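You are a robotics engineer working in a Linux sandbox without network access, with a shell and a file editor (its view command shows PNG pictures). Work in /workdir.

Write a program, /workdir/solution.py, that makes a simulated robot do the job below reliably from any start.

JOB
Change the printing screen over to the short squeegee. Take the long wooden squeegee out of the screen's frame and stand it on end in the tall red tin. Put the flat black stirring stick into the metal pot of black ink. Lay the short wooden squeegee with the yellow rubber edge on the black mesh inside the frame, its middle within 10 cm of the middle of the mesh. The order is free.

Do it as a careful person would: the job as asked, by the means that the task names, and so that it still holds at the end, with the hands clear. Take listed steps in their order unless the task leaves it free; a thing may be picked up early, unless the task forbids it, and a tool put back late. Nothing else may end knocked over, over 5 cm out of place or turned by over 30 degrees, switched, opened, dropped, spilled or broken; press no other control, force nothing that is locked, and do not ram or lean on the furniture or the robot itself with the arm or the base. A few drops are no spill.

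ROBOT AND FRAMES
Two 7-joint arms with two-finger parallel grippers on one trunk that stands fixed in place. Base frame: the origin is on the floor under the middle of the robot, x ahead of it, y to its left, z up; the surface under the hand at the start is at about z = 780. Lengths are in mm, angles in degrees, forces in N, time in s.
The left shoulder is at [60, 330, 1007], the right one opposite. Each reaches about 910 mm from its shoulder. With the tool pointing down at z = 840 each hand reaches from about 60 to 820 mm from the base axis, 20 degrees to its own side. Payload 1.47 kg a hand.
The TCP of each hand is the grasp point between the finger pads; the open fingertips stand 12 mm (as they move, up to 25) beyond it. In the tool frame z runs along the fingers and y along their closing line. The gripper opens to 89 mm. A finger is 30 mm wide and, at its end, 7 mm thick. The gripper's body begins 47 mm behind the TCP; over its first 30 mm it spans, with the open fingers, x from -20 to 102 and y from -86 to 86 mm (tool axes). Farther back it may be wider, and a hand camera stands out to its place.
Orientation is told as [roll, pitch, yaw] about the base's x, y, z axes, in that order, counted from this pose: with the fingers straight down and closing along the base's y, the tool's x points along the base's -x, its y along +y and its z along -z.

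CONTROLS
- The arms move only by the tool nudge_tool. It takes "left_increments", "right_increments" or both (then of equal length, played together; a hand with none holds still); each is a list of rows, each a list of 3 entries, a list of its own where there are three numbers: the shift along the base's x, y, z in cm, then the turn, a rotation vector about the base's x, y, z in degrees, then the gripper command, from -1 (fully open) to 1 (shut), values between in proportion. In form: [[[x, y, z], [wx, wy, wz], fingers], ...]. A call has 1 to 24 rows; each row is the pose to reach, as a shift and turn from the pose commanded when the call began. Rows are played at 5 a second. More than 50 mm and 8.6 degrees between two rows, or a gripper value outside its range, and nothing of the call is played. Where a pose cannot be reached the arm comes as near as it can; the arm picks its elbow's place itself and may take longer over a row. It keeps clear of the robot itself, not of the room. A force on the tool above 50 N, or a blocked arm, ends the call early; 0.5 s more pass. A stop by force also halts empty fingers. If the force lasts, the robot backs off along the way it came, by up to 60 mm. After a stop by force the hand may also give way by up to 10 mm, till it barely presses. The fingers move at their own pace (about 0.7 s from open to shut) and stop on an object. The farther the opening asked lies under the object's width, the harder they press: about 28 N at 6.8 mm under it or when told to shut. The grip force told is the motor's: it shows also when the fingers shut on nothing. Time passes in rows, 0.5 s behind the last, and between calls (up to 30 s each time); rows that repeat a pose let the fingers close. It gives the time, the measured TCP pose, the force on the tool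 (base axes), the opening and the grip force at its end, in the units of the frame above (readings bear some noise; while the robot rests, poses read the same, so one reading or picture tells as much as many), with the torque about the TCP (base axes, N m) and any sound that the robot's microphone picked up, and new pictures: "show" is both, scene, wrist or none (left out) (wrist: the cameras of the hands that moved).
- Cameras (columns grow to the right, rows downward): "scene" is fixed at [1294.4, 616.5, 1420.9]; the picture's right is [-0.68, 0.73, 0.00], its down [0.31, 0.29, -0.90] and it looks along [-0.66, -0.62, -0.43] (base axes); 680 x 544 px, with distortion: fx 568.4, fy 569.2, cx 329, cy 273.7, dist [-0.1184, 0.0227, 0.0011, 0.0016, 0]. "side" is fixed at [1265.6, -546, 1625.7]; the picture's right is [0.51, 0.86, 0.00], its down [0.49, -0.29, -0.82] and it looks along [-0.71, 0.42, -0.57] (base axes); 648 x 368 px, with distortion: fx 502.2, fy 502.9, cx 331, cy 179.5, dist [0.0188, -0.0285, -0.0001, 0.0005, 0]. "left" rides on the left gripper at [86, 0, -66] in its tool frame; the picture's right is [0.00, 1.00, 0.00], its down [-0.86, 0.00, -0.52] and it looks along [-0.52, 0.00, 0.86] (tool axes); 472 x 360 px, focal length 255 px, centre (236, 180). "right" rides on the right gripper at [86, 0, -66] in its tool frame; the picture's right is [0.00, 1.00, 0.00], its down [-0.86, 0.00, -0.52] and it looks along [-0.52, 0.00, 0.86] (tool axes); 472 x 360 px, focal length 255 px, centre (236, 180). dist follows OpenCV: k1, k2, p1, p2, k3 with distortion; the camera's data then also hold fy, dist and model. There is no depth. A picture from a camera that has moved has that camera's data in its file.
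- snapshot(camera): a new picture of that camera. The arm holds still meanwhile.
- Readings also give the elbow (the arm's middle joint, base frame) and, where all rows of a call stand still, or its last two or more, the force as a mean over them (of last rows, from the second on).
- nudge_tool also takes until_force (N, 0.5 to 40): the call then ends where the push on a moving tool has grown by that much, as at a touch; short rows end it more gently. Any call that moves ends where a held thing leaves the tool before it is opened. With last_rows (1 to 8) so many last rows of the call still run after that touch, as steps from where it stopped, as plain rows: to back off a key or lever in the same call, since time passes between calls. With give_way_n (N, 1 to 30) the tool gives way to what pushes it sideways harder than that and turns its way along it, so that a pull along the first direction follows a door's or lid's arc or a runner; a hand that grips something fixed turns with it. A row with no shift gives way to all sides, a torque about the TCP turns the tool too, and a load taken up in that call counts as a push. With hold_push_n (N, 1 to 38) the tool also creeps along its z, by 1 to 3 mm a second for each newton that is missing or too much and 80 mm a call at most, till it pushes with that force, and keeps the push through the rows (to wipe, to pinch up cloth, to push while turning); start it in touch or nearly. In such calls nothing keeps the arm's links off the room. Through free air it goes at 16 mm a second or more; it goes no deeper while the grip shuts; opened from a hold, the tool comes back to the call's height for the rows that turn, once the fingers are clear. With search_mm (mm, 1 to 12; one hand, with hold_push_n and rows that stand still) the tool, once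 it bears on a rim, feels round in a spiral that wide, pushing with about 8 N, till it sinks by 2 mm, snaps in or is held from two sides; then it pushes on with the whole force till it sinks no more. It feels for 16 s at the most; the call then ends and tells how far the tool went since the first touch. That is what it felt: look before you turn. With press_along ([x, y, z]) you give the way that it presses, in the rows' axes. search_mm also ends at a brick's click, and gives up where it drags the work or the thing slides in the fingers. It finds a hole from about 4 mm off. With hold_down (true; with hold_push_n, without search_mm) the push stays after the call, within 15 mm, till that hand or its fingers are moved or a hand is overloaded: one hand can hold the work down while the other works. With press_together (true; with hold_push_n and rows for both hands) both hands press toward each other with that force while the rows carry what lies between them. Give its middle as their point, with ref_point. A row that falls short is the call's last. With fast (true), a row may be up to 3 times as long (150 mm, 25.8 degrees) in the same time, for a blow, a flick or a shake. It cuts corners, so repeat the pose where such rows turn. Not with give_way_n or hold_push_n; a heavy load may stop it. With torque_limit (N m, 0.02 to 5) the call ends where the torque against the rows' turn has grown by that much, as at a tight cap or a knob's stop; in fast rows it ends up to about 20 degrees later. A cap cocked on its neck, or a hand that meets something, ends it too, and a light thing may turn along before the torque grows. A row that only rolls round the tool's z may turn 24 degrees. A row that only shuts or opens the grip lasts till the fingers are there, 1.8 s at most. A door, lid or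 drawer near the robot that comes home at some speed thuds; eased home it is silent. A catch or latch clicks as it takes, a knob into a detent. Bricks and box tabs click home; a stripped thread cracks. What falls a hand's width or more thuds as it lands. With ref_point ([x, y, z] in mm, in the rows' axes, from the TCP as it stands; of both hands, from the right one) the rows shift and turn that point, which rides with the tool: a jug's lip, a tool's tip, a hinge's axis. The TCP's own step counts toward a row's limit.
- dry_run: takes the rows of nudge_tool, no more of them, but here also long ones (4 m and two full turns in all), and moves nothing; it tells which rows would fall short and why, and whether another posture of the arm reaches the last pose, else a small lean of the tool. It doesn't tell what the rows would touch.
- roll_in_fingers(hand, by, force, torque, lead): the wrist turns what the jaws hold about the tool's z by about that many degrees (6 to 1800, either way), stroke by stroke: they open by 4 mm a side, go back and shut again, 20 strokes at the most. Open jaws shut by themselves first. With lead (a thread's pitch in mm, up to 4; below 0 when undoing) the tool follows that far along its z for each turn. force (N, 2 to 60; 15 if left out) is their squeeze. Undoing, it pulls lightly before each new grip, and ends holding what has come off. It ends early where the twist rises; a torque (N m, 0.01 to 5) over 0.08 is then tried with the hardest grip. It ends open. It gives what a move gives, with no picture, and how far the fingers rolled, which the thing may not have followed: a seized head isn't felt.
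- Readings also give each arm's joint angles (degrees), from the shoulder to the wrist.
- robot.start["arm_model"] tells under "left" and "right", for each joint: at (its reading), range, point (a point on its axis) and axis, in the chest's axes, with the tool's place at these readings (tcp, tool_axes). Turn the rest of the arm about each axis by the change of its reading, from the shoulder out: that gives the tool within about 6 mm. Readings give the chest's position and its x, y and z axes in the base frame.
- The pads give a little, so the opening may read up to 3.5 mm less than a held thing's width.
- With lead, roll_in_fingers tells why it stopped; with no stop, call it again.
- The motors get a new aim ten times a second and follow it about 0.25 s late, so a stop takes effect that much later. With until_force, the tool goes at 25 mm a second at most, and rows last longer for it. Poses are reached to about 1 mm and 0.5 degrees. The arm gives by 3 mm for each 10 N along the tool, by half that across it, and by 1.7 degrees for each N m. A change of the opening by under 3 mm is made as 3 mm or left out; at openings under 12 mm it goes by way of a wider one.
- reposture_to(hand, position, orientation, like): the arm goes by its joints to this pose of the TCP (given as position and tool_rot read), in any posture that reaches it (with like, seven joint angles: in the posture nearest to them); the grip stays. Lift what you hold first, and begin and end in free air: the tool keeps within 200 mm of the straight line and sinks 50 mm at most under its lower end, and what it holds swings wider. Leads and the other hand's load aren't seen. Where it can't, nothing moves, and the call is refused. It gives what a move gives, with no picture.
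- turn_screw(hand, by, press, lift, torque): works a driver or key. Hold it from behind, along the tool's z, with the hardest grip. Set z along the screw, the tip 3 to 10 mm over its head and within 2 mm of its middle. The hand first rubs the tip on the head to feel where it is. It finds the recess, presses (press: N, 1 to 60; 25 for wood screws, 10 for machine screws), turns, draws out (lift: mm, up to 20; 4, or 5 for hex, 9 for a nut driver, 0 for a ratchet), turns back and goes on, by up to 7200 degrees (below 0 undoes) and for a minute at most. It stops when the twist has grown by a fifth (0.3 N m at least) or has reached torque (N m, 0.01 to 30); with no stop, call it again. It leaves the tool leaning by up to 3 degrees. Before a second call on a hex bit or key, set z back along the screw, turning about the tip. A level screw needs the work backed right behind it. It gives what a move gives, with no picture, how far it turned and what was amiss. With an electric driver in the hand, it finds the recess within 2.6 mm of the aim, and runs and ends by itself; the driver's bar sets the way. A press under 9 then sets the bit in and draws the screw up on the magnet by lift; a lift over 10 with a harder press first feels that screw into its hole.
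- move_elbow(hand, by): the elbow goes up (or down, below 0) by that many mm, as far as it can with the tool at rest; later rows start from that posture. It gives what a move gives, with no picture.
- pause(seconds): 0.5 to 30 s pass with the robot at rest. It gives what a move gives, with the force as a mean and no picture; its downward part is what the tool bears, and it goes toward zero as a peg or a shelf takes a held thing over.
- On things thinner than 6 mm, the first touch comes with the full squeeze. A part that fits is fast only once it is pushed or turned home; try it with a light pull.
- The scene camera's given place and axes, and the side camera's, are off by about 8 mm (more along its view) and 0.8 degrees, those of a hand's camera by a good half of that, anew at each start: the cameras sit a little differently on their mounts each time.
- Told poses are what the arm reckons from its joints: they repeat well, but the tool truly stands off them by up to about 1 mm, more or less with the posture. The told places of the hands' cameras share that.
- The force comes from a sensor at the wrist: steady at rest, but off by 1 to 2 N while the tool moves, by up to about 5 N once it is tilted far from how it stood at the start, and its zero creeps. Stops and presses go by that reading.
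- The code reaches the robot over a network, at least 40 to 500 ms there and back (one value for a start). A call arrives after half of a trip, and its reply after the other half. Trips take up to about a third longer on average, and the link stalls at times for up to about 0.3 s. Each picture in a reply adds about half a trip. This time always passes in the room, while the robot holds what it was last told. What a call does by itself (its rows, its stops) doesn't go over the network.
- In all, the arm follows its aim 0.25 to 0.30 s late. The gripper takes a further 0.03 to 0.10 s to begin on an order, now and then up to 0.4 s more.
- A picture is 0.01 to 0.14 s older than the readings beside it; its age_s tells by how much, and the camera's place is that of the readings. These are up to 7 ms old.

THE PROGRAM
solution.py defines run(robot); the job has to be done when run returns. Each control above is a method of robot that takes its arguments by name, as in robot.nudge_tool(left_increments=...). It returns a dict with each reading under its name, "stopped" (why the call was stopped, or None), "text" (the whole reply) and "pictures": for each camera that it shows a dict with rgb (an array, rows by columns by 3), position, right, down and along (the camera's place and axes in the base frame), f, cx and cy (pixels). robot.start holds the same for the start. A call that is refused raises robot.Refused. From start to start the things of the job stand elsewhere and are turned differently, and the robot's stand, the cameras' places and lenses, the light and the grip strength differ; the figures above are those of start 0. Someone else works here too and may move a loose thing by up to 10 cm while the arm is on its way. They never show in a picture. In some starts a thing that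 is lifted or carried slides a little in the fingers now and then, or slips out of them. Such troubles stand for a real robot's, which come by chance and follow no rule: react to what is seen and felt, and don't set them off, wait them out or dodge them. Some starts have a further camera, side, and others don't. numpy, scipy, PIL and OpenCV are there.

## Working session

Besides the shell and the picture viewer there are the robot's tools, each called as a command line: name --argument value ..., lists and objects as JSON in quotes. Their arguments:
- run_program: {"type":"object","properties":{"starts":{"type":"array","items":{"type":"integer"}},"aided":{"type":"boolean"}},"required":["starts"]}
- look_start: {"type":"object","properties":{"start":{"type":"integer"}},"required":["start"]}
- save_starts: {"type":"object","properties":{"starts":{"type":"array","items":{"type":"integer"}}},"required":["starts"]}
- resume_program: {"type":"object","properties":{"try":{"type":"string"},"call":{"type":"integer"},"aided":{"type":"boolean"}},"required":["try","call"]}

Start 0 reads:
t: 0.0
left_position: [335.2, 201.3, 1163.9]
left_tool_rot: [0.0, 0.1, -0.1]
left_wrist_force: [0.0, 0.0, 0.0]
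left_moment: [0.0, 0.0, 0.0]
left_grip_width: 88.9
left_grasp_force: 0.1
left_joint angles: [59.1, -33.3, -21.2, 111.7, -11.6, 99.7, -140.9]
left_elbow: [15.0, 443.1, 1279.0]
right_position: [383.8, -78.9, 1186.4]
right_tool_rot: [0.0, 0.0, 0.0]
right_wrist_force: [0.0, 0.0, 0.0]
right_moment: [0.0, 0.0, 0.0]
right_grip_width: 88.9
right_grasp_force: 0.0
right_joint angles: [34.3, -8.8, 3.0, 90.1, 0.5, 98.8, -142.6]
right_elbow: [64.0, -324.0, 1304.9]
chest position: [0.0, 0.1, 1007.2]
chest axes: [[1.0, 0.0, 0.0], [0.0, 1.0, 0.0], [0.0, 0.0, 1.0]]
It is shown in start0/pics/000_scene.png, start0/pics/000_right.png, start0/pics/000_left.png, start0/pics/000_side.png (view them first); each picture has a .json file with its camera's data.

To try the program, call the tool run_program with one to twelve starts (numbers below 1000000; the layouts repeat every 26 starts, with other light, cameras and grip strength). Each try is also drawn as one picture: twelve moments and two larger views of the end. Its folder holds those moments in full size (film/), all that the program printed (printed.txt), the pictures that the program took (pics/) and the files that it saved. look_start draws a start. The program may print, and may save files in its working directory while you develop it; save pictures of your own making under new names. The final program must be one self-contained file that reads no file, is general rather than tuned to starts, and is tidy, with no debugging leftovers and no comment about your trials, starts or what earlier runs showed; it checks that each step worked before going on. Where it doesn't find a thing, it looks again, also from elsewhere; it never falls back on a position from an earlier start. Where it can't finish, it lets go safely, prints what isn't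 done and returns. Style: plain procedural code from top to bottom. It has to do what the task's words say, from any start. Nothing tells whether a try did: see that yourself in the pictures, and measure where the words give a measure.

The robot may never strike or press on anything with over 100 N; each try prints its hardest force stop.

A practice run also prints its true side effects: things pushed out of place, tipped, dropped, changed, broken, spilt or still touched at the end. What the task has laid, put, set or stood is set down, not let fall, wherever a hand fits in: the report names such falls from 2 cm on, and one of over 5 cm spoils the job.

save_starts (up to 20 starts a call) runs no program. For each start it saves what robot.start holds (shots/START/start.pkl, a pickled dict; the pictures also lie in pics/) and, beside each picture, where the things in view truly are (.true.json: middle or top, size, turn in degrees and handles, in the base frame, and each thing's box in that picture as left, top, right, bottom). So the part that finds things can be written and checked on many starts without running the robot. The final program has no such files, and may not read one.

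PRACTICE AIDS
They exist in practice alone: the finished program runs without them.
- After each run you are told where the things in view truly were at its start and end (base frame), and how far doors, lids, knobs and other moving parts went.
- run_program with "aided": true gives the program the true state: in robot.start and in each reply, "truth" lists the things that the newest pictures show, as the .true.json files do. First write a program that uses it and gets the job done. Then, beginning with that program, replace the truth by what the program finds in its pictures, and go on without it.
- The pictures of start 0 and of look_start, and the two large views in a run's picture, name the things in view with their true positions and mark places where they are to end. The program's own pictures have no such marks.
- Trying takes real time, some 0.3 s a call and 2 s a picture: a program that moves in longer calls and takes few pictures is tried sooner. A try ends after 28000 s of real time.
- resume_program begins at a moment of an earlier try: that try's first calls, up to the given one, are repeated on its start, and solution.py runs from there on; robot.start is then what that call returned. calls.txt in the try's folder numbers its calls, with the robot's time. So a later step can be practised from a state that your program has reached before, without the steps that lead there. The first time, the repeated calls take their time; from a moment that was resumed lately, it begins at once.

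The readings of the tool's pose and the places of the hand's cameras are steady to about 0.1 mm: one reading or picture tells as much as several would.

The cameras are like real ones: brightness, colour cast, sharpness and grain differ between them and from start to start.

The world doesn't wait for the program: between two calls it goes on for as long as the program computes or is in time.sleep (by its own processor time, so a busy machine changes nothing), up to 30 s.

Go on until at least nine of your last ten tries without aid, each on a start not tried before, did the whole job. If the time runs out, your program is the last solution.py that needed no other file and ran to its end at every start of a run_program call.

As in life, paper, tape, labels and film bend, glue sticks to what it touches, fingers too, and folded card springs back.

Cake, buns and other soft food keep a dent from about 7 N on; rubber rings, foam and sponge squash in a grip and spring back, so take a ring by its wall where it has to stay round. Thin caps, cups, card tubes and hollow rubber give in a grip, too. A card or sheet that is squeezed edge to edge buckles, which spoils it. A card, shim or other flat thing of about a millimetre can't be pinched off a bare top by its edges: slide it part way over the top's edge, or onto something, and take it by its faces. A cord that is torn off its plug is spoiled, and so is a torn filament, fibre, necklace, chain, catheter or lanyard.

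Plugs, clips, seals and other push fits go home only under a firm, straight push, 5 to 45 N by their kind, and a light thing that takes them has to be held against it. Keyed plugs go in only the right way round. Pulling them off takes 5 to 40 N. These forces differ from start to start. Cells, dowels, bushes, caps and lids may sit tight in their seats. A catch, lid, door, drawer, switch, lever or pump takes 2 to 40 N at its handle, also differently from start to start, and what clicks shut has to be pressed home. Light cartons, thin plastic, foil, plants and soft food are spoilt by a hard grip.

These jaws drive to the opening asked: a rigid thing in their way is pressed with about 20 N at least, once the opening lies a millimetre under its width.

```bash
cd /workdir; ls -laR . | head -60; for f in start0/pics/*.json; do echo $f; cat $f; echo; done; nproc; python3 -c "import cv2, scipy, numpy; print(cv2.__version__, scipy.__version__, numpy.__version__)"; python3 --version
```

```text
.:
total 16
drwxr-xr-x  4 agent agent 4096 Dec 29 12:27 .
drwxr-xr-x 22 root  root  4096 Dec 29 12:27 ..
drwxr-xr-x  2 agent agent 4096 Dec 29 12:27 pics
drwxr-xr-x  3 agent agent 4096 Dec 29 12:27 start0

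./pics:
total 8
drwxr-xr-x 2 agent agent 4096 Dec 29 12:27 .
drwxr-xr-x 4 agent agent 4096 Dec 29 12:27 ..

./start0:
total 12
drwxr-xr-x 3 agent agent 4096 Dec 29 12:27 .
drwxr-xr-x 4 agent agent 4096 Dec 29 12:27 ..
drwxr-xr-x 2 agent agent 4096 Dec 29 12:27 pics

./start0/pics:
total 1416
drwxr-xr-x 2 agent agent   4096 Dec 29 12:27 .
drwxr-xr-x 3 agent agent   4096 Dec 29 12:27 ..
-rw-r--r-- 1 agent agent    194 Jan  1  1970 000_left.json
-rw-r--r-- 1 agent agent 238729 Jan  1  1970 000_left.png
-rw-r--r-- 1 agent agent    193 Jan  1  1970 000_right.json
-rw-r--r-- 1 agent agent 266590 Jan  1  1970 000_right.png
-rw-r--r-- 1 agent agent    274 Jan  1  1970 000_scene.json
-rw-r--r-- 1 agent agent 533805 Jan  1  1970 000_scene.png
-rw-r--r-- 1 agent agent    275 Jan  1  1970 000_side.json
-rw-r--r-- 1 agent agent 372891 Jan  1  1970 000_side.png
start0/pics/000_left.json
{"position": [248.6, 201.6, 1230.3], "right": [0.0023, 1.0, 0.0005], "down": [0.8567, -0.0023, 0.5158], "along": [0.5158, -0.0008, -0.8567], "f": 254.6, "cx": 236.0, "cy": 180.0, "age_s": 0.026}
start0/pics/000_right.json
{"position": [297.0, -78.3, 1252.6], "right": [0.0004, 1.0, -0.0002], "down": [0.8567, -0.0002, 0.516], "along": [0.516, -0.0004, -0.8567], "f": 254.6, "cx": 236.0, "cy": 180.0, "age_s": 0.022}
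start0/pics/000_scene.json
{"position": [1294.4, 616.5, 1420.9], "right": [-0.6842, 0.7293, 0.0], "down": [0.3144, 0.2949, -0.9023], "along": [-0.6581, -0.6173, -0.431], "f": 568.4, "cx": 329.0, "cy": 273.7, "fy": 569.2, "dist": [-0.1184, 0.0227, 0.0011, 0.0016, 0], "model": "radial", "age_s": 0.078}
start0/pics/000_side.json
{"position": [1265.6, -546.0, 1625.7], "right": [0.5091, 0.8607, 0.0], "down": [0.4897, -0.2897, -0.8223], "along": [-0.7078, 0.4186, -0.569], "f": 502.2, "cx": 331.0, "cy": 179.5, "fy": 502.9, "dist": [0.0188, -0.0285, -0.0001, 0.0005, 0], "model": "radial", "age_s": 0.075}
2
4.12.0 1.16.1 2.3.5
Python 3.13.15
```

View /workdir/start0/pics/000_scene.png

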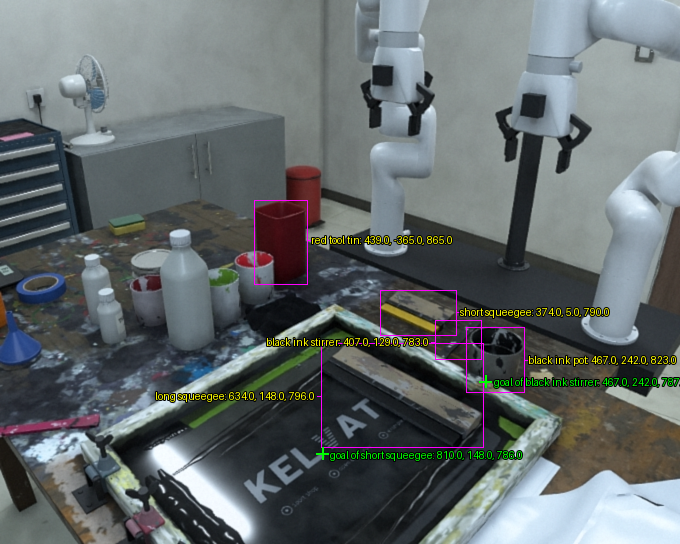

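View /workdir/start0/pics/000_right.png

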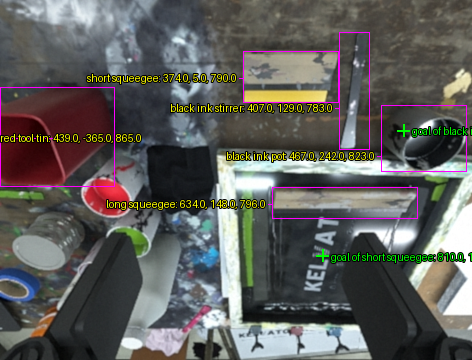

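View /workdir/start0/pics/000_left.png

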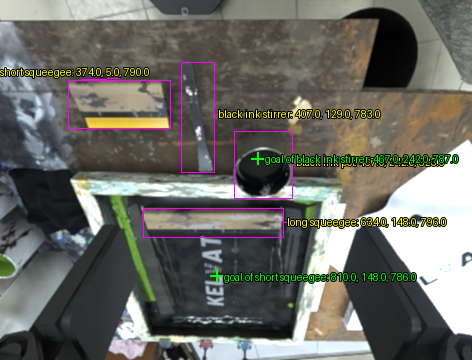

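View /workdir/start0/pics/000_side.png

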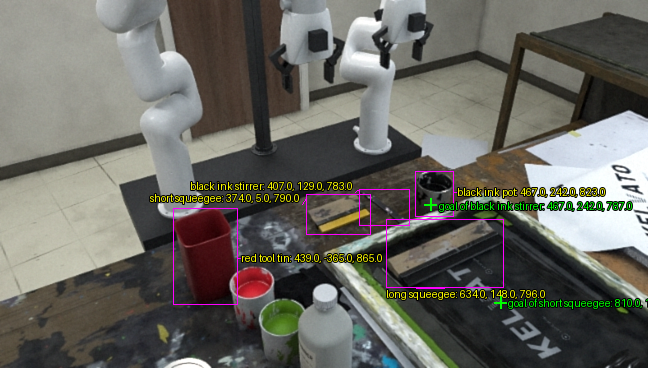

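save_starts --starts '[0,1,2,3,4,5,6,7,8,9,10,11,12,13,14,15,16,17,18,19]'

```text
shots/0: start.pkl, pics/000_scene.true.json, pics/000_right.true.json, pics/000_left.true.json, pics/000_side.true.json
shots/1: start.pkl, pics/000_scene.true.json, pics/000_right.true.json, pics/000_left.true.json, pics/000_side.true.json
shots/2: start.pkl, pics/000_scene.true.json, pics/000_right.true.json, pics/000_left.true.json, pics/000_side.true.json
shots/3: start.pkl, pics/000_scene.true.json, pics/000_right.true.json, pics/000_left.true.json, pics/000_side.true.json
shots/4: start.pkl, pics/000_scene.true.json, pics/000_right.true.json, pics/000_left.true.json, pics/000_side.true.json
shots/5: start.pkl, pics/000_scene.true.json, pics/000_right.true.json, pics/000_left.true.json, pics/000_side.true.json
shots/6: start.pkl, pics/000_scene.true.json, pics/000_right.true.json, pics/000_left.true.json, pics/000_side.true.json
shots/7: start.pkl, pics/000_scene.true.json, pics/000_right.true.json, pics/000_left.true.json, pics/000_side.true.json
shots/8: start.pkl, pics/000_scene.true.json, pics/000_right.true.json, pics/000_left.true.json, pics/000_side.true.json
shots/9: start.pkl, pics/000_scene.true.json, pics/000_right.true.json, pics/000_left.true.json, pics/000_side.true.json
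shots/10: start.pkl, pics/000_scene.true.json, pics/000_right.true.json, pics/000_left.true.json, pics/000_side.true.json
shots/11: start.pkl, pics/000_scene.true.json, pics/000_right.true.json, pics/000_left.true.json, pics/000_side.true.json
shots/12: start.pkl, pics/000_scene.true.json, pics/000_right.true.json, pics/000_left.true.json, pics/000_side.true.json
shots/13: start.pkl, pics/000_scene.true.json, pics/000_right.true.json, pics/000_left.true.json, pics/000_side.true.json
shots/14: start.pkl, pics/000_scene.true.json, pics/000_right.true.json, pics/000_left.true.json, pics/000_side.true.json
shots/15: start.pkl, pics/000_scene.true.json, pics/000_right.true.json, pics/000_left.true.json, pics/000_side.true.json
shots/16: start.pkl, pics/000_scene.true.json, pics/000_right.true.json, pics/000_left.true.json, pics/000_side.true.json
shots/17: start.pkl, pics/000_scene.true.json, pics/000_right.true.json, pics/000_left.true.json, pics/000_side.true.json
shots/18: start.pkl, pics/000_scene.true.json, pics/000_right.true.json, pics/000_left.true.json, pics/000_side.true.json
shots/19: start.pkl, pics/000_scene.true.json, pics/000_right.true.json, pics/000_left.true.json, pics/000_side.true.json
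```

save_starts --starts '[20,21,22,23,24,25,26,27,28,29,30,31,32,33,34,35,36,37,38,39]'

```text
shots/20: start.pkl, pics/000_scene.true.json, pics/000_right.true.json, pics/000_left.true.json, pics/000_side.true.json
shots/21: start.pkl, pics/000_scene.true.json, pics/000_right.true.json, pics/000_left.true.json, pics/000_side.true.json
shots/22: start.pkl, pics/000_scene.true.json, pics/000_right.true.json, pics/000_left.true.json, pics/000_side.true.json
shots/23: start.pkl, pics/000_scene.true.json, pics/000_right.true.json, pics/000_left.true.json, pics/000_side.true.json
shots/24: start.pkl, pics/000_scene.true.json, pics/000_right.true.json, pics/000_left.true.json, pics/000_side.true.json
shots/25: start.pkl, pics/000_scene.true.json, pics/000_right.true.json, pics/000_left.true.json, pics/000_side.true.json
shots/26: start.pkl, pics/000_scene.true.json, pics/000_right.true.json, pics/000_left.true.json, pics/000_side.true.json
shots/27: start.pkl, pics/000_scene.true.json, pics/000_right.true.json, pics/000_left.true.json, pics/000_side.true.json
shots/28: start.pkl, pics/000_scene.true.json, pics/000_right.true.json, pics/000_left.true.json, pics/000_side.true.json
shots/29: start.pkl, pics/000_scene.true.json, pics/000_right.true.json, pics/000_left.true.json, pics/000_side.true.json
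shots/30: start.pkl, pics/000_scene.true.json, pics/000_right.true.json, pics/000_left.true.json, pics/000_side.true.json
shots/31: start.pkl, pics/000_scene.true.json, pics/000_right.true.json, pics/000_left.true.json, pics/000_side.true.json
shots/32: start.pkl, pics/000_scene.true.json, pics/000_right.true.json, pics/000_left.true.json, pics/000_side.true.json
shots/33: start.pkl, pics/000_scene.true.json, pics/000_right.true.json, pics/000_left.true.json, pics/000_side.true.json
shots/34: start.pkl, pics/000_scene.true.json, pics/000_right.true.json, pics/000_left.true.json, pics/000_side.true.json
shots/35: start.pkl, pics/000_scene.true.json, pics/000_right.true.json, pics/000_left.true.json, pics/000_side.true.json
shots/36: start.pkl, pics/000_scene.true.json, pics/000_right.true.json, pics/000_left.true.json, pics/000_side.true.json
shots/37: start.pkl, pics/000_scene.true.json, pics/000_right.true.json, pics/000_left.true.json, pics/000_side.true.json
shots/38: start.pkl, pics/000_scene.true.json, pics/000_right.true.json, pics/000_left.true.json, pics/000_side.true.json
shots/39: start.pkl, pics/000_scene.true.json, pics/000_right.true.json, pics/000_left.true.json, pics/000_side.true.json
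```

```bash
cd /workdir; ls -R shots/0; for c in scene right left; do cat shots/0/pics/000_$c.true.json; echo; done; python3 -c "
import pickle
s=pickle.load(open('shots/0/start.pkl','rb'))
for k,v in s.items():
    if k=='pictures':
        for c,p in v.items(): print(c,{a:(b if a!='rgb' else b.shape) for a,b in p.items()})
    else: print(k,repr(v))
"
```

```text
shots/0:
pics
start.pkl

shots/0/pics:
000_left.json
000_left.png
000_left.true.json
000_right.json
000_right.png
000_right.true.json
000_scene.json
000_scene.png
000_scene.true.json
000_side.json
000_side.png
000_side.true.json
{"time_s": 0.0, "things": [{"name": "long squeegee", "centre": [634.0, 148.0, 796.0], "size": [295.0, 24.0, 82.0], "yaw": -90.0, "tilt": 84, "foot_top_z": [780.0, 813.0], "box": [321, 343, 483, 447]}, {"name": "red tool tin", "centre": [439.0, -365.0, 865.0], "size": [102.0, 102.0, 170.0], "yaw": -91.0, "tilt": 0, "foot_top_z": [780.0, 950.0], "box": [254, 200, 307, 284]}, {"name": "black ink stirrer", "centre": [407.0, 129.0, 783.0], "size": [200.0, 29.0, 7.0], "yaw": 6.0, "tilt": 0, "foot_top_z": [780.0, 787.0], "box": [435, 320, 481, 359]}, {"name": "black ink pot", "centre": [467.0, 242.0, 823.0], "size": [95.0, 93.0, 85.0], "yaw": 32.0, "tilt": 0, "foot_top_z": [780.0, 865.0], "box": [466, 327, 524, 392]}, {"name": "short squeegee", "centre": [374.0, 5.0, 790.0], "size": [150.0, 24.0, 82.0], "yaw": -90.0, "tilt": 84, "foot_top_z": [774.0, 806.0], "box": [380, 290, 456, 335]}, {"name": "screen mesh", "top": [810.0, 148.0, 786.0], "size": [400.0, 480.0], "yaw": -90.0}]}
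{"time_s": 0.0, "things": [{"name": "long squeegee", "centre": [634.0, 148.0, 796.0], "size": [295.0, 24.0, 82.0], "yaw": -90.0, "tilt": 84, "foot_top_z": [780.0, 813.0], "box": [272, 187, 417, 218]}, {"name": "red tool tin", "centre": [439.0, -365.0, 865.0], "size": [102.0, 102.0, 170.0], "yaw": -91.0, "tilt": 0, "foot_top_z": [780.0, 950.0], "box": [0, 87, 114, 186]}, {"name": "black ink stirrer", "centre": [407.0, 129.0, 783.0], "size": [200.0, 29.0, 7.0], "yaw": 6.0, "tilt": 0, "foot_top_z": [780.0, 787.0], "box": [339, 32, 369, 149]}, {"name": "black ink pot", "centre": [467.0, 242.0, 823.0], "size": [95.0, 93.0, 85.0], "yaw": 32.0, "tilt": 0, "foot_top_z": [780.0, 865.0], "box": [381, 105, 466, 171]}, {"name": "short squeegee", "centre": [374.0, 5.0, 790.0], "size": [150.0, 24.0, 82.0], "yaw": -90.0, "tilt": 84, "foot_top_z": [774.0, 806.0], "box": [243, 51, 338, 102]}, {"name": "screen mesh", "top": [810.0, 148.0, 786.0], "size": [400.0, 480.0], "yaw": -90.0}]}
{"time_s": 0.0, "things": [{"name": "long squeegee", "centre": [634.0, 148.0, 796.0], "size": [295.0, 24.0, 82.0], "yaw": -90.0, "tilt": 84, "foot_top_z": [780.0, 813.0], "box": [143, 208, 283, 237]}, {"name": "red tool tin", "centre": [439.0, -365.0, 865.0], "size": [102.0, 102.0, 170.0], "yaw": -91.0, "tilt": 0, "foot_top_z": [780.0, 950.0]}, {"name": "black ink stirrer", "centre": [407.0, 129.0, 783.0], "size": [200.0, 29.0, 7.0], "yaw": 6.0, "tilt": 0, "foot_top_z": [780.0, 787.0], "box": [181, 62, 214, 172]}, {"name": "black ink pot", "centre": [467.0, 242.0, 823.0], "size": [95.0, 93.0, 85.0], "yaw": 32.0, "tilt": 0, "foot_top_z": [780.0, 865.0], "box": [234, 131, 292, 198]}, {"name": "short squeegee", "centre": [374.0, 5.0, 790.0], "size": [150.0, 24.0, 82.0], "yaw": -90.0, "tilt": 84, "foot_top_z":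 [774.0, 806.0], "box": [68, 80, 170, 128]}, {"name": "screen mesh", "top": [810.0, 148.0, 786.0], "size": [400.0, 480.0], "yaw": -90.0}]}
stopped None
text 't: 0.0\nleft_position: [335.2, 201.3, 1163.9]\nleft_tool_rot: [0.0, 0.1, -0.1]\nleft_wrist_force: [0.0, 0.0, 0.0]\nleft_moment: [0.0, 0.0, 0.0]\nleft_grip_width: 88.9\nleft_grasp_force: 0.1\nleft_joint angles: [59.1, -33.3, -21.2, 111.7, -11.6, 99.7, -140.9]\nleft_elbow: [15.0, 443.1, 1279.0]\nright_position: [383.8, -78.9, 1186.4]\nright_tool_rot: [0.0, 0.0, 0.0]\nright_wrist_force: [0.0, 0.0, 0.0]\nright_moment: [0.0, 0.0, 0.0]\nright_grip_width: 88.9\nright_grasp_force: 0.0\nright_joint angles: [34.3, -8.8, 3.0, 90.1, 0.5, 98.8, -142.6]\nright_elbow: [64.0, -324.0, 1304.9]\nchest position: [0.0, 0.1, 1007.2]\nchest axes: [[1.0, 0.0, 0.0], [0.0, 1.0, 0.0], [0.0, 0.0, 1.0]]'
t 0.0
left_position [335.2, 201.3, 1163.9]
left_tool_rot [0.0, 0.1, -0.1]
left_wrist_force [0.0, 0.0, 0.0]
left_moment [0.0, 0.0, 0.0]
left_grip_width 88.9
left_grasp_force 0.1
left_joint angles [59.1, -33.3, -21.2, 111.7, -11.6, 99.7, -140.9]
left_elbow [15.0, 443.1, 1279.0]
right_position [383.8, -78.9, 1186.4]
right_tool_rot [0.0, 0.0, 0.0]
right_wrist_force [0.0, 0.0, 0.0]
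right_moment [0.0, 0.0, 0.0]
right_grip_width 88.9
right_grasp_force 0.0
right_joint angles [34.3, -8.8, 3.0, 90.1, 0.5, 98.8, -142.6]
right_elbow [64.0, -324.0, 1304.9]
chest position [0.0, 0.1, 1007.2]
chest axes [[1.0, 0.0, 0.0], [0.0, 1.0, 0.0], [0.0, 0.0, 1.0]]
scene {'position': array([1294.4,  616.5, 1420.9]), 'right': array([-0.6842,  0.7293,  0.    ]), 'down': array([ 0.3144,  0.2949, -0.9023]), 'along': array([-0.6581, -0.6173, -0.431 ]), 'f': 568.4, 'cx': 329.0, 'cy': 273.7, 'fy': 569.2, 'dist': array([-0.1184,  0.0227,  0.0011,  0.0016,  0.    ]), 'model': 'radial', 'age_s': 0.078, 'rgb': (544, 680, 3)}
right {'position': array([ 297. ,  -78.3, 1252.6]), 'right': array([ 4.e-04,  1.e+00, -2.e-04]), 'down': array([ 8.567e-01, -2.000e-04,  5.160e-01]), 'along': array([ 5.160e-01, -4.000e-04, -8.567e-01]), 'f': 254.6, 'cx': 236.0, 'cy': 180.0, 'age_s': 0.022, 'rgb': (360, 472, 3)}
left {'position': array([ 248.6,  201.6, 1230.3]), 'right': array([2.3e-03, 1.0e+00, 5.0e-04]), 'down': array([ 0.8567, -0.0023,  0.5158]), 'along': array([ 5.158e-01, -8.000e-04, -8.567e-01]), 'f': 254.6, 'cx': 236.0, 'cy': 180.0, 'age_s': 0.026, 'rgb': (360, 472, 3)}
side {'position': array([1265.6, -546. , 1625.7]), 'right': array([0.5091, 0.8607, 0.    ]), 'down': array([ 0.4897, -0.2897, -0.8223]), 'along': array([-0.7078,  0.4186, -0.569 ]), 'f': 502.2, 'cx': 331.0, 'cy': 179.5, 'fy': 502.9, 'dist': array([ 0.0188, -0.0285, -0.0001,  0.0005,  0.    ]), 'model': 'radial', 'age_s': 0.075, 'rgb': (368, 648, 3)}
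arm_model {'left': {'at': [59.13, -33.27, -21.21, 111.67, -11.61, 99.67, -140.95], 'range': [[-175.0, 175.0], [-116.0, 118.0], [-175.0, 175.0], [-3.0, 181.0], [-175.0, 175.0], [-95.0, 178.0], [-175.0, 175.0]], 'point': [[60.0, 330.0, 0.0], [60.0, 330.0, 0.0], [-22.5, 468.0, 245.0], [14.8, 442.6, 271.8], [276.6, 249.3, 403.7], [276.6, 249.3, 403.7], [335.4, 201.3, 306.6]], 'axis': [[0.0, 0.0, -1.0], [0.8584, 0.513, 0.0], [0.2815, -0.4709, -0.8361], [0.645, 0.7379, -0.1985], [-0.7642, 0.6231, -0.1666], [0.632, 0.775, -0.0001], [0.0011, -0.0008, 1.0]], 'slides': [False, False, False, False, False, False, False], 'tcp': [335.2, 201.4, 156.8], 'tool_axes': [[-1.0, 0.0025, 0.0011], [0.0025, 1.0, 0.0008], [-0.0011, 0.0008, -1.0]]}, 'right': {'at': [34.29, -8.81, 3.03, 90.05, 0.5, 98.77, -142.62], 'range': [[-175.0, 175.0], [-116.0, 118.0], [-175.0, 175.0], [-3.0, 181.0], [-175.0, 175.0], [-95.0, 178.0], [-175.0, 175.0]], 'point': [[60.0, -330.0, 0.0], [60.0, -330.0, 0.0], [22.9, -355.3, 289.5], [64.2, -323.8, 297.6], [323.5, -125.0, 426.2], [323.5, -125.0, 426.2], [383.9, -78.9, 329.2]], 'axis': [[0.0, 0.0, 1.0], [-0.5634, 0.8262, 0.0], [-0.1265, -0.0862, 0.9882], [-0.6058, 0.7956, -0.0081], [0.7856, 0.5997, 0.1519], [-0.6069, 0.7948, 0.0005], [-0.0006, 0.0001, -1.0]], 'slides': [False, False, False, False, False, False, False], 'tcp': [383.8, -78.9, 179.4], 'tool_axes': [[-1.0, 0.0003, 0.0006], [0.0003, 1.0, 0.0001], [-0.0006, 0.0001, -1.0]]}}
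```

```bash
cd /workdir; python3 -c "
import pickle,json,glob
for i in range(40):
    s=pickle.load(open(f'shots/{i}/start.pkl','rb'))
    T={}
    for f in glob.glob(f'shots/{i}/pics/*.true.json'):
        for t in json.load(open(f))['things']: T[t['name']]=t
    print(i, s['left_position'], s['right_position'], s['left_tool_rot'],s['right_tool_rot'],list(s['pictures']), s['chest position'], s['arm_model']['left']['point'][0])
    for n,t in T.items(): print('    ',n,t.get('centre',t.get('top')),t['size'],t['yaw'],t.get('tilt'),t.get('foot_top_z'))
"
```

```text
0 [335.2, 201.3, 1163.9] [383.8, -78.9, 1186.4] [0.0, 0.1, -0.1] [0.0, 0.0, 0.0] ['scene', 'right', 'left', 'side'] [0.0, 0.1, 1007.2] [60.0, 330.0, 0.0]
     long squeegee [634.0, 148.0, 796.0] [295.0, 24.0, 82.0] -90.0 84 [780.0, 813.0]
     red tool tin [439.0, -365.0, 865.0] [102.0, 102.0, 170.0] -91.0 0 [780.0, 950.0]
     black ink stirrer [407.0, 129.0, 783.0] [200.0, 29.0, 7.0] 6.0 0 [780.0, 787.0]
     black ink pot [467.0, 242.0, 823.0] [95.0, 93.0, 85.0] 32.0 0 [780.0, 865.0]
     short squeegee [374.0, 5.0, 790.0] [150.0, 24.0, 82.0] -90.0 84 [774.0, 806.0]
     screen mesh [810.0, 148.0, 786.0] [400.0, 480.0] -90.0 None None
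1 [370.6, 125.4, 1245.9] [355.7, -164.4, 1241.5] [0.0, 0.0, -0.1] [0.0, 0.0, 0.0] ['scene', 'right', 'left', 'side'] [0.0, -0.1, 1007.0] [60.0, 330.0, 0.0]
     long squeegee [584.0, 48.0, 796.0] [295.0, 24.0, 82.0] -90.0 84 [780.0, 813.0]
     red tool tin [246.0, -400.0, 865.0] [102.0, 102.0, 170.0] 7.0 0 [780.0, 950.0]
     black ink stirrer [310.0, 100.0, 783.0] [200.0, 29.0, 7.0] -90.0 0 [780.0, 787.0]
     black ink pot [411.0, 167.0, 823.0] [95.0, 93.0, 85.0] 89.0 0 [780.0, 865.0]
     short squeegee [324.0, -95.0, 790.0] [150.0, 24.0, 82.0] -90.0 84 [774.0, 806.0]
     screen mesh [760.0, 48.0, 786.0] [400.0, 480.0] -90.0 None None
2 [381.0, 87.3, 1183.1] [348.1, -179.8, 1163.3] [-0.1, 0.1, 0.0] [0.0, 0.0, 0.0] ['scene', 'right', 'left', 'side'] [0.1, 0.1, 1006.8] [60.0, 330.0, 0.0]
     long squeegee [634.0, 48.0, 796.0] [295.0, 24.0, 82.0] -90.0 84 [780.0, 813.0]
     red tool tin [308.0, -467.0, 865.0] [102.0, 102.0, 170.0] 151.0 0 [780.0, 950.0]
     black ink stirrer [366.0, 123.0, 783.0] [200.0, 29.0, 7.0] -95.0 0 [780.0, 787.0]
     black ink pot [460.0, 68.0, 823.0] [95.0, 93.0, 85.0] 94.0 0 [780.0, 865.0]
     short squeegee [374.0, -95.0, 790.0] [150.0, 24.0, 82.0] -90.0 84 [774.0, 806.0]
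     screen mesh [810.0, 48.0, 786.0] [400.0, 480.0] -90.0 None None
3 [363.7, 145.6, 1171.3] [359.2, -156.6, 1168.7] [0.0, 0.0, 0.0] [0.2, 0.0, -0.1] ['scene', 'right', 'left', 'side'] [-0.0, 0.0, 1006.9] [60.0, 330.0, 0.0]
     long squeegee [584.0, 48.0, 796.0] [295.0, 24.0, 82.0] -90.0 84 [780.0, 813.0]
     red tool tin [362.0, -310.0, 865.0] [102.0, 102.0, 170.0] -169.0 0 [780.0, 950.0]
     black ink stirrer [412.0, -51.0, 783.0] [200.0, 29.0, 7.0] -89.0 0 [780.0, 787.0]
     black ink pot [410.0, 129.0, 823.0] [95.0, 93.0, 85.0] -54.0 0 [780.0, 865.0]
     short squeegee [324.0, -95.0, 790.0] [150.0, 24.0, 82.0] -90.0 84 [774.0, 806.0]
     screen mesh [760.0, 48.0, 786.0] [400.0, 480.0] -90.0 None NoneTraceback (most recent call last):
  File "<string>", line 9, in <module>
    for n,t in T.items(): print('    ',n,t.get('centre',t.get('top')),t['size'],t['yaw'],t.get('tilt'),t.get('foot_top_z'))
                                                                      ~^^^^^^^^
KeyError: 'size'
```

```bash
cd /workdir; python3 -c "
import pickle,json,glob
for i in range(40):
    s=pickle.load(open(f'shots/{i}/start.pkl','rb'))
    T={}
    for f in glob.glob(f'shots/{i}/pics/*.true.json'):
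        for t in json.load(open(f))['things']: T[t['name']]=t
    print(i, s['left_position'], s['right_position'], list(s['pictures']))
    print('    ',' | '.join(f\"{n[:9]} {t.get('centre',t.get('top'))} {t.get('yaw')} {t.get('tilt')}\" if 'size' in t else str(t) for n,t in T.items()).replace('.0',''))
"; cat shots/4/pics/000_scene.true.json
```

```text
0 [335.2, 201.3, 1163.9] [383.8, -78.9, 1186.4] ['scene', 'right', 'left', 'side']
     long sque [634, 148, 796] -90 84 | red tool  [439, -365, 865] -91 0 | black ink [407, 129, 783] 6 0 | black ink [467, 242, 823] 32 0 | short squ [374, 5, 790] -90 84 | screen me [810, 148, 786] -90 None
1 [370.6, 125.4, 1245.9] [355.7, -164.4, 1241.5] ['scene', 'right', 'left', 'side']
     long sque [584, 48, 796] -90 84 | red tool  [246, -400, 865] 7 0 | black ink [310, 100, 783] -90 0 | black ink [411, 167, 823] 89 0 | short squ [324, -95, 790] -90 84 | screen me [760, 48, 786] -90 None
2 [381.0, 87.3, 1183.1] [348.1, -179.8, 1163.3] ['scene', 'right', 'left', 'side']
     long sque [634, 48, 796] -90 84 | red tool  [308, -467, 865] 151 0 | black ink [366, 123, 783] -95 0 | black ink [460, 68, 823] 94 0 | short squ [374, -95, 790] -90 84 | screen me [810, 48, 786] -90 None
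3 [363.7, 145.6, 1171.3] [359.2, -156.6, 1168.7] ['scene', 'right', 'left', 'side']
     long sque [584, 48, 796] -90 84 | red tool  [362, -310, 865] -169 0 | black ink [412, -51, 783] -89 0 | black ink [410, 129, 823] -54 0 | short squ [324, -95, 790] -90 84 | screen me [760, 48, 786] -90 None | {'name': 'black rag', 'centre': [534, -300, 789], 'corners': [[606, -234, 780], [452, -236, 784], [453, -355, 781], [600, -358, 780]], 'top_z': 807, 'own_corners': [[465, -353, 780], [600, -358, 780], [606, -234, 780], [452, -236, 784]], 'lies_open': 0.74, 'box': [0, 134, 63, 208]}
4 [368.5, 130.9, 1219.6] [368.8, -132.2, 1186.8] ['scene', 'right', 'left', 'side']
     long sque [634, 48, 796] -90 84 | red tool  [335, -418, 865] -140 0 | black ink [380, 135, 783] -9 0 | black ink [430, 289, 823] -105 0 | short squ [374, -95, 790] -90 84 | screen me [810, 48, 786] -90 None
5 [374.5, 114.0, 1169.5] [363.2, -145.8, 1186.0] ['scene', 'right', 'left', 'side']
     long sque [634, 48, 796] -90 84 | red tool  [419, -443, 865] 151 0 | black ink [309, 232, 783] -69 0 | black ink [460, 152, 823] 43 0 | short squ [374, -95, 790] -90 84 | screen me [810, 48, 786] -90 None
6 [362.9, 147.6, 1189.8] [373.5, -120.4, 1221.7] ['scene', 'right', 'left', 'side']
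     long sque [584, 98, 796] -90 84 | red tool  [366, -408, 865] 12 0 | black ink [232, 71, 783] -85 0 | black ink [378, 323, 823] -47 0 | short squ [324, -45, 790] -90 84 | screen me [760, 98, 786] -90 None
7 [372.1, 122.3, 1222.6] [360.8, -152.7, 1245.4] ['scene', 'right', 'left', 'side']
     long sque [584, -2, 796] -90 84 | red tool  [253, -436, 865] 125 0 | black ink [349, 131, 783] -171 0 | black ink [375, 223, 823] -91 0 | short squ [324, -145, 790] -90 84 | screen me [760, -2, 786] -90 None
8 [358.5, 157.3, 1228.9] [358.2, -158.0, 1235.3] ['scene', 'right', 'left', 'side']
     long sque [634, 48, 796] -90 84 | red tool  [354, -381, 865] -100 0 | black ink [483, -52, 783] 81 0 | black ink [460, 163, 823] 124 0 | short squ [374, -95, 790] -90 84 | screen me [810, 48, 786] -90 None
9 [361.9, 149.5, 1216.4] [367.3, -137.7, 1250.4] ['scene', 'right', 'left', 'side']
     long sque [634, 48, 796] -90 84 | red tool  [363, -402, 865] -25 0 | black ink [268, 195, 783] -85 0 | black ink [457, 310, 823] 66 0 | short squ [374, -95, 790] -90 84 | screen me [810, 48, 786] -90 None
10 [367.4, 136.3, 1242.7] [340.0, -194.3, 1190.2] ['scene', 'right', 'left', 'side']
     long sque [684, -2, 796] -90 84 | red tool  [473, -436, 865] -141 0 | black ink [320, 17, 783] -92 0 | black ink [520, 258, 823] 151 0 | short squ [424, -145, 790] -90 84 | screen me [860, -2, 786] -90 None
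11 [378.9, 97.8, 1195.5] [357.9, -160.2, 1243.1] ['scene', 'right', 'left', 'side']
     long sque [634, -2, 796] -90 84 | red tool  [300, -477, 865] -13 0 | black ink [423, 81, 783] 68 0 | black ink [459, 253, 823] 100 0 | short squ [374, -145, 790] -90 84 | screen me [810, -2, 786] -90 None
12 [376.4, 108.2, 1187.8] [341.9, -191.5, 1167.1] ['scene', 'right', 'left', 'side']
     long sque [634, -2, 796] -90 84 | red tool  [408, -426, 865] -25 0 | black ink [470, -159, 783] 76 0 | black ink [473, 141, 823] -60 0 | short squ [374, -145, 790] -90 84 | screen me [810, -2, 786] -90 None
13 [371.6, 123.9, 1231.3] [348.4, -179.7, 1261.2] ['scene', 'right', 'left', 'side']
     long sque [634, 48, 796] -90 84 | red tool  [373, -459, 865] -36 0 | black ink [333, 80, 783] 36 0 | black ink [460, 304, 823] 81 0 | short squ [374, -95, 790] -90 84 | screen me [810, 48, 786] -90 None
14 [361.8, 148.9, 1258.0] [337.6, -198.3, 1232.5] ['scene', 'right', 'left', 'side']
     long sque [634, 48, 796] -90 84 | red tool  [375, -502, 865] -126 0 | black ink [298, 158, 783] -101 0 | black ink [460, 238, 823] 163 0 | short squ [374, -95, 790] -90 84 | screen me [810, 48, 786] -90 None
15 [381.4, 89.3, 1177.2] [361.1, -149.9, 1247.9] ['scene', 'right', 'left', 'side']
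     long sque [634, 48, 796] -90 84 | red tool  [381, -435, 865] -15 0 | black ink [485, -23, 783] -87 0 | black ink [364, 245, 823] 85 0 | short squ [374, -95, 790] -90 84 | screen me [810, 48, 786] -90 None
16 [345.8, 182.9, 1206.4] [361.3, -151.8, 1177.7] ['scene', 'right', 'left', 'side']
     long sque [634, 48, 796] -90 84 | red tool  [316, -299, 865] 80 0 | black ink [340, 198, 783] -83 0 | black ink [455, 157, 823] -45 0 | short squ [374, -95, 790] -90 84 | screen me [810, 48, 786] -90 None
17 [360.7, 152.9, 1211.3] [351.5, -174.6, 1186.1] ['scene', 'right', 'left', 'side']
     long sque [634, 48, 796] -90 84 | red tool  [406, -454, 865] 60 0 | black ink [331, 165, 783] 101 0 | black ink [457, 155, 823] 137 0 | short squ [374, -95, 790] -90 84 | screen me [810, 48, 786] -90 None
18 [378.0, 100.5, 1173.6] [366.1, -141.7, 1181.8] ['scene', 'right', 'left', 'side']
     long sque [634, 48, 796] -90 84 | red tool  [313, -329, 865] 3 0 | black ink [332, 112, 783] -94 0 | black ink [429, 74, 823] 119 0 | short squ [374, -95, 790] -90 84 | screen me [810, 48, 786] -90 None
19 [329.8, 210.5, 1241.0] [314.0, -63.6, 1264.6] ['scene', 'right', 'left', 'side']
     long sque [634, 148, 796] -90 84 | red tool  [398, -422, 865] -96 0 | black ink [312, 254, 783] 112 0 | black ink [469, 260, 823] -36 0 | short squ [374, 5, 790] -90 84 | screen me [810, 148, 786] -90 None
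20 [313.6, 65.8, 1245.4] [348.4, -178.7, 1232.6] ['scene', 'right', 'left', 'side']
     long sque [634, -2, 796] -90 84 | red tool  [413, -519, 865] -66 0 | black ink [353, 89, 783] 80 0 | black ink [475, 173, 823] -117 0 | short squ [374, -145, 790] -90 84 | screen me [810, -2, 786] -90 None
21 [355.3, 164.5, 1200.1] [347.6, -180.1, 1260.2] ['scene', 'right', 'left', 'side']
     long sque [634, 48, 796] -90 84 | red tool  [358, -469, 865] -106 0 | black ink [295, 177, 783] -65 0 | black ink [412, 159, 823] -180 0 | short squ [374, -95, 790] -90 84 | screen me [810, 48, 786] -90 None
22 [366.1, 139.1, 1255.4] [333.9, -205.6, 1181.6] ['scene', 'right', 'left', 'side']
     long sque [684, -2, 796] -90 84 | red tool  [455, -418, 865] -171 0 | black ink [526, -48, 783] -107 0 | black ink [369, 197, 823] -112 0 | short squ [424, -145, 790] -90 84 | screen me [860, -2, 786] -90 None
23 [306.5, 92.3, 1265.5] [336.1, -200.1, 1200.5] ['scene', 'right', 'left', 'side']
     long sque [634, -2, 796] -90 84 | red tool  [411, -297, 865] 96 0 | black ink [357, 103, 783] 160 0 | black ink [449, 231, 823] 157 0 | short squ [374, -145, 790] -90 84 | screen me [810, -2, 786] -90 None
24 [305.2, 97.8, 1248.5] [345.2, -185.4, 1176.5] ['scene', 'right', 'left', 'side']
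     long sque [634, -2, 796] -90 84 | red tool  [301, -507, 865] -142 0 | black ink [375, 59, 783] -167 0 | black ink [410, 246, 823] 140 0 | short squ [374, -145, 790] -90 84 | screen me [810, -2, 786] -90 None
25 [354.2, 167.6, 1185.2] [307.2, -90.4, 1269.2] ['scene', 'right', 'left', 'side']
     long sque [584, 98, 796] -90 84 | red tool  [382, -466, 865] 113 0 | black ink [363, 201, 783] 174 0 | black ink [413, 341, 823] -144 0 | short squ [324, -45, 790] -90 84 | screen me [760, 98, 786] -90 None
26 [361.1, 152.2, 1189.1] [378.0, -99.1, 1206.9] ['scene', 'right', 'left', 'side']
     long sque [634, 148, 796] -90 84 | red tool  [439, -365, 865] -91 0 | black ink [407, 129, 783] 6 0 | black ink [467, 242, 823] 32 0 | short squ [374, 5, 790] -90 84 | screen me [810, 148, 786] -90 None
27 [356.5, 162.1, 1208.0] [355.8, -164.5, 1226.0] ['scene', 'right', 'left', 'side']
     long sque [584, 48, 796] -90 84 | red tool  [246, -400, 865] 7 0 | black ink [310, 100, 783] -90 0 | black ink [411, 167, 823] 89 0 | short squ [324, -95, 790] -90 84 | screen me [760, 48, 786] -90 None
28 [375.1, 113.7, 1239.9] [328.1, -214.0, 1189.2] ['scene', 'right', 'left', 'side']
     long sque [634, 48, 796] -90 84 | red tool  [308, -467, 865] 151 0 | black ink [366, 123, 783] -95 0 | black ink [460, 68, 823] 94 0 | short squ [374, -95, 790] -90 84 | screen me [810, 48, 786] -90 None
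29 [378.4, 100.5, 1187.3] [360.7, -152.4, 1242.4] ['scene', 'right', 'left', 'side']
     long sque [584, 48, 796] -90 84 | red tool  [362, -310, 865] -169 0 | black ink [412, -51, 783] -89 0 | black ink [410, 129, 823] -54 0 | short squ [324, -95, 790] -90 84 | screen me [760, 48, 786] -90 None
30 [353.1, 169.8, 1270.3] [366.3, -139.4, 1202.1] ['scene', 'right', 'left', 'side']
     long sque [634, 48, 796] -90 84 | red tool  [335, -418, 865] -140 0 | black ink [380, 135, 783] -9 0 | black ink [430, 289, 823] -105 0 | short squ [374, -95, 790] -90 84 | screen me [810, 48, 786] -90 None
31 [367.0, 137.4, 1176.7] [356.8, -161.6, 1200.1] ['scene', 'right', 'left', 'side']
     long sque [634, 48, 796] -90 84 | red tool  [419, -443, 865] 151 0 | black ink [309, 232, 783] -69 0 | black ink [460, 152, 823] 43 0 | short squ [374, -95, 790] -90 84 | screen me [810, 48, 786] -90 None
32 [349.3, 177.6, 1242.5] [366.4, -138.3, 1242.6] ['scene', 'right', 'left', 'side']
     long sque [584, 98, 796] -90 84 | red tool  [366, -408, 865] 12 0 | black ink [232, 71, 783] -84 0 | black ink [378, 323, 823] -47 0 | short squ [324, -45, 790] -90 84 | screen me [760, 98, 786] -90 None
33 [311.6, 75.5, 1240.1] [338.0, -197.9, 1263.0] ['scene', 'right', 'left', 'side']
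     long sque [584, -2, 796] -90 84 | red tool  [253, -436, 865] 125 0 | black ink [349, 131, 783] -171 0 | black ink [375, 223, 823] -91 0 | short squ [324, -145, 790] -90 84 | screen me [760, -2, 786] -90 None
34 [360.9, 151.2, 1183.0] [340.5, -191.9, 1223.1] ['scene', 'right', 'left', 'side']
     long sque [634, 48, 796] -90 84 | red tool  [354, -381, 865] -100 0 | black ink [483, -52, 783] 81 0 | black ink [460, 163, 823] 124 0 | short squ [374, -95, 790] -90 84 | screen me [810, 48, 786] -90 None
35 [361.8, 149.4, 1251.9] [372.1, -124.7, 1225.8] ['scene', 'right', 'left', 'side']
     long sque [634, 48, 796] -90 84 | red tool  [363, -402, 865] -25 0 | black ink [268, 195, 783] -85 0 | black ink [457, 310, 823] 66 0 | short squ [374, -95, 790] -90 84 | screen me [810, 48, 786] -90 None
36 [368.4, 134.3, 1183.1] [345.3, -184.7, 1173.4] ['scene', 'right', 'left', 'side']
     long sque [684, -2, 796] -90 84 | red tool  [473, -436, 865] -141 0 | black ink [320, 17, 783] -92 0 | black ink [520, 258, 823] 151 0 | short squ [424, -145, 790] -90 84 | screen me [860, -2, 786] -90 None
37 [382.6, 85.9, 1204.9] [354.3, -168.2, 1219.7] ['scene', 'right', 'left', 'side']
     long sque [634, -2, 796] -90 84 | red tool  [300, -477, 865] -13 0 | black ink [423, 81, 783] 68 0 | black ink [459, 253, 823] 100 0 | short squ [374, -145, 790] -90 84 | screen me [810, -2, 786] -90 None
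38 [378.0, 104.2, 1238.3] [325.3, -218.0, 1205.7] ['scene', 'right', 'left', 'side']
     long sque [634, -2, 796] -90 84 | red tool  [408, -426, 865] -25 0 | black ink [470, -159, 783] 76 0 | black ink [473, 141, 823] -60 0 | short squ [374, -145, 790] -90 84 | screen me [810, -2, 786] -90 None
39 [304.0, 102.3, 1257.2] [355.9, -164.8, 1193.6] ['scene', 'right', 'left', 'side']
     long sque [634, 48, 796] -90 84 | red tool  [373, -459, 865] -36 0 | black ink [333, 80, 783] 36 0 | black ink [460, 304, 823] 81 0 | short squ [374, -95, 790] -90 84 | screen me [810, 48, 786] -90 None
{"time_s": 0.0, "things": [{"name": "long squeegee", "centre": [634.0, 48.0, 796.0], "size": [295.0, 24.0, 82.0], "yaw": -90.0, "tilt": 84, "foot_top_z": [780.0, 813.0], "box": [250, 345, 327, 442]}, {"name": "red tool tin", "centre": [335.0, -418.0, 865.0], "size": [102.0, 102.0, 170.0], "yaw": -140.0, "tilt": 0, "foot_top_z": [780.0, 950.0], "box": [316, 227, 358, 295]}, {"name": "black ink stirrer", "centre": [380.0, 135.0, 783.0], "size": [200.0, 29.0, 7.0], "yaw": -9.0, "tilt": 0, "foot_top_z": [780.0, 787.0], "box": [365, 383, 457, 404]}, {"name": "black ink pot", "centre": [430.0, 289.0, 823.0], "size": [95.0, 93.0, 85.0], "yaw": -105.0, "tilt": 0, "foot_top_z": [780.0, 865.0], "box": [404, 393, 462, 465]}, {"name": "short squeegee", "centre": [374.0, -95.0, 790.0], "size": [150.0, 24.0, 82.0], "yaw": -90.0, "tilt": 84, "foot_top_z": [774.0, 806.0], "box": [344, 316, 398, 358]}, {"name": "screen mesh", "top": [810.0, 48.0, 786.0], "size": [400.0, 480.0], "yaw": -90.0}]}
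```

```bash
cd /workdir; mkdir -p dev; cat > dev/mont.py <<'E'
import cv2, numpy as np, sys
def mont(files, cols, out, scale=1.0, labels=None):
    ims=[cv2.imread(f) if isinstance(f,str) else f for f in files]
    h=max(i.shape[0] for i in ims); w=max(i.shape[1] for i in ims)
    rows=(len(ims)+cols-1)//cols
    M=np.zeros((rows*h,cols*w,3),np.uint8)
    for k,i in enumerate(ims):
        i=i.copy()
        lab=labels[k] if labels else (files[k][-32:] if isinstance(files[k],str) else str(k))
        cv2.putText(i,lab,(4,14),0,0.45,(0,255,255),1,cv2.LINE_AA)
        M[k//cols*h:k//cols*h+i.shape[0],k%cols*w:k%cols*w+i.shape[1]]=i
    if scale!=1: M=cv2.resize(M,None,fx=scale,fy=scale,interpolation=cv2.INTER_AREA if scale<1 else cv2.INTER_CUBIC)
    cv2.imwrite(out,M)
if __name__=='__main__':
    mont(sys.argv[4:],int(sys.argv[2]),sys.argv[1],float(sys.argv[3]))
E
python3 dev/mont.py dev/m1.png 3 0.85 $(for i in 1 2 3 4 5 6 7 8 9; do echo shots/$i/pics/000_scene.png; done)
python3 dev/mont.py dev/m2.png 4 1 $(for i in 1 2 3 4 5 6; do echo shots/$i/pics/000_right.png shots/$i/pics/000_left.png; done)
```

```text
(no output)
```

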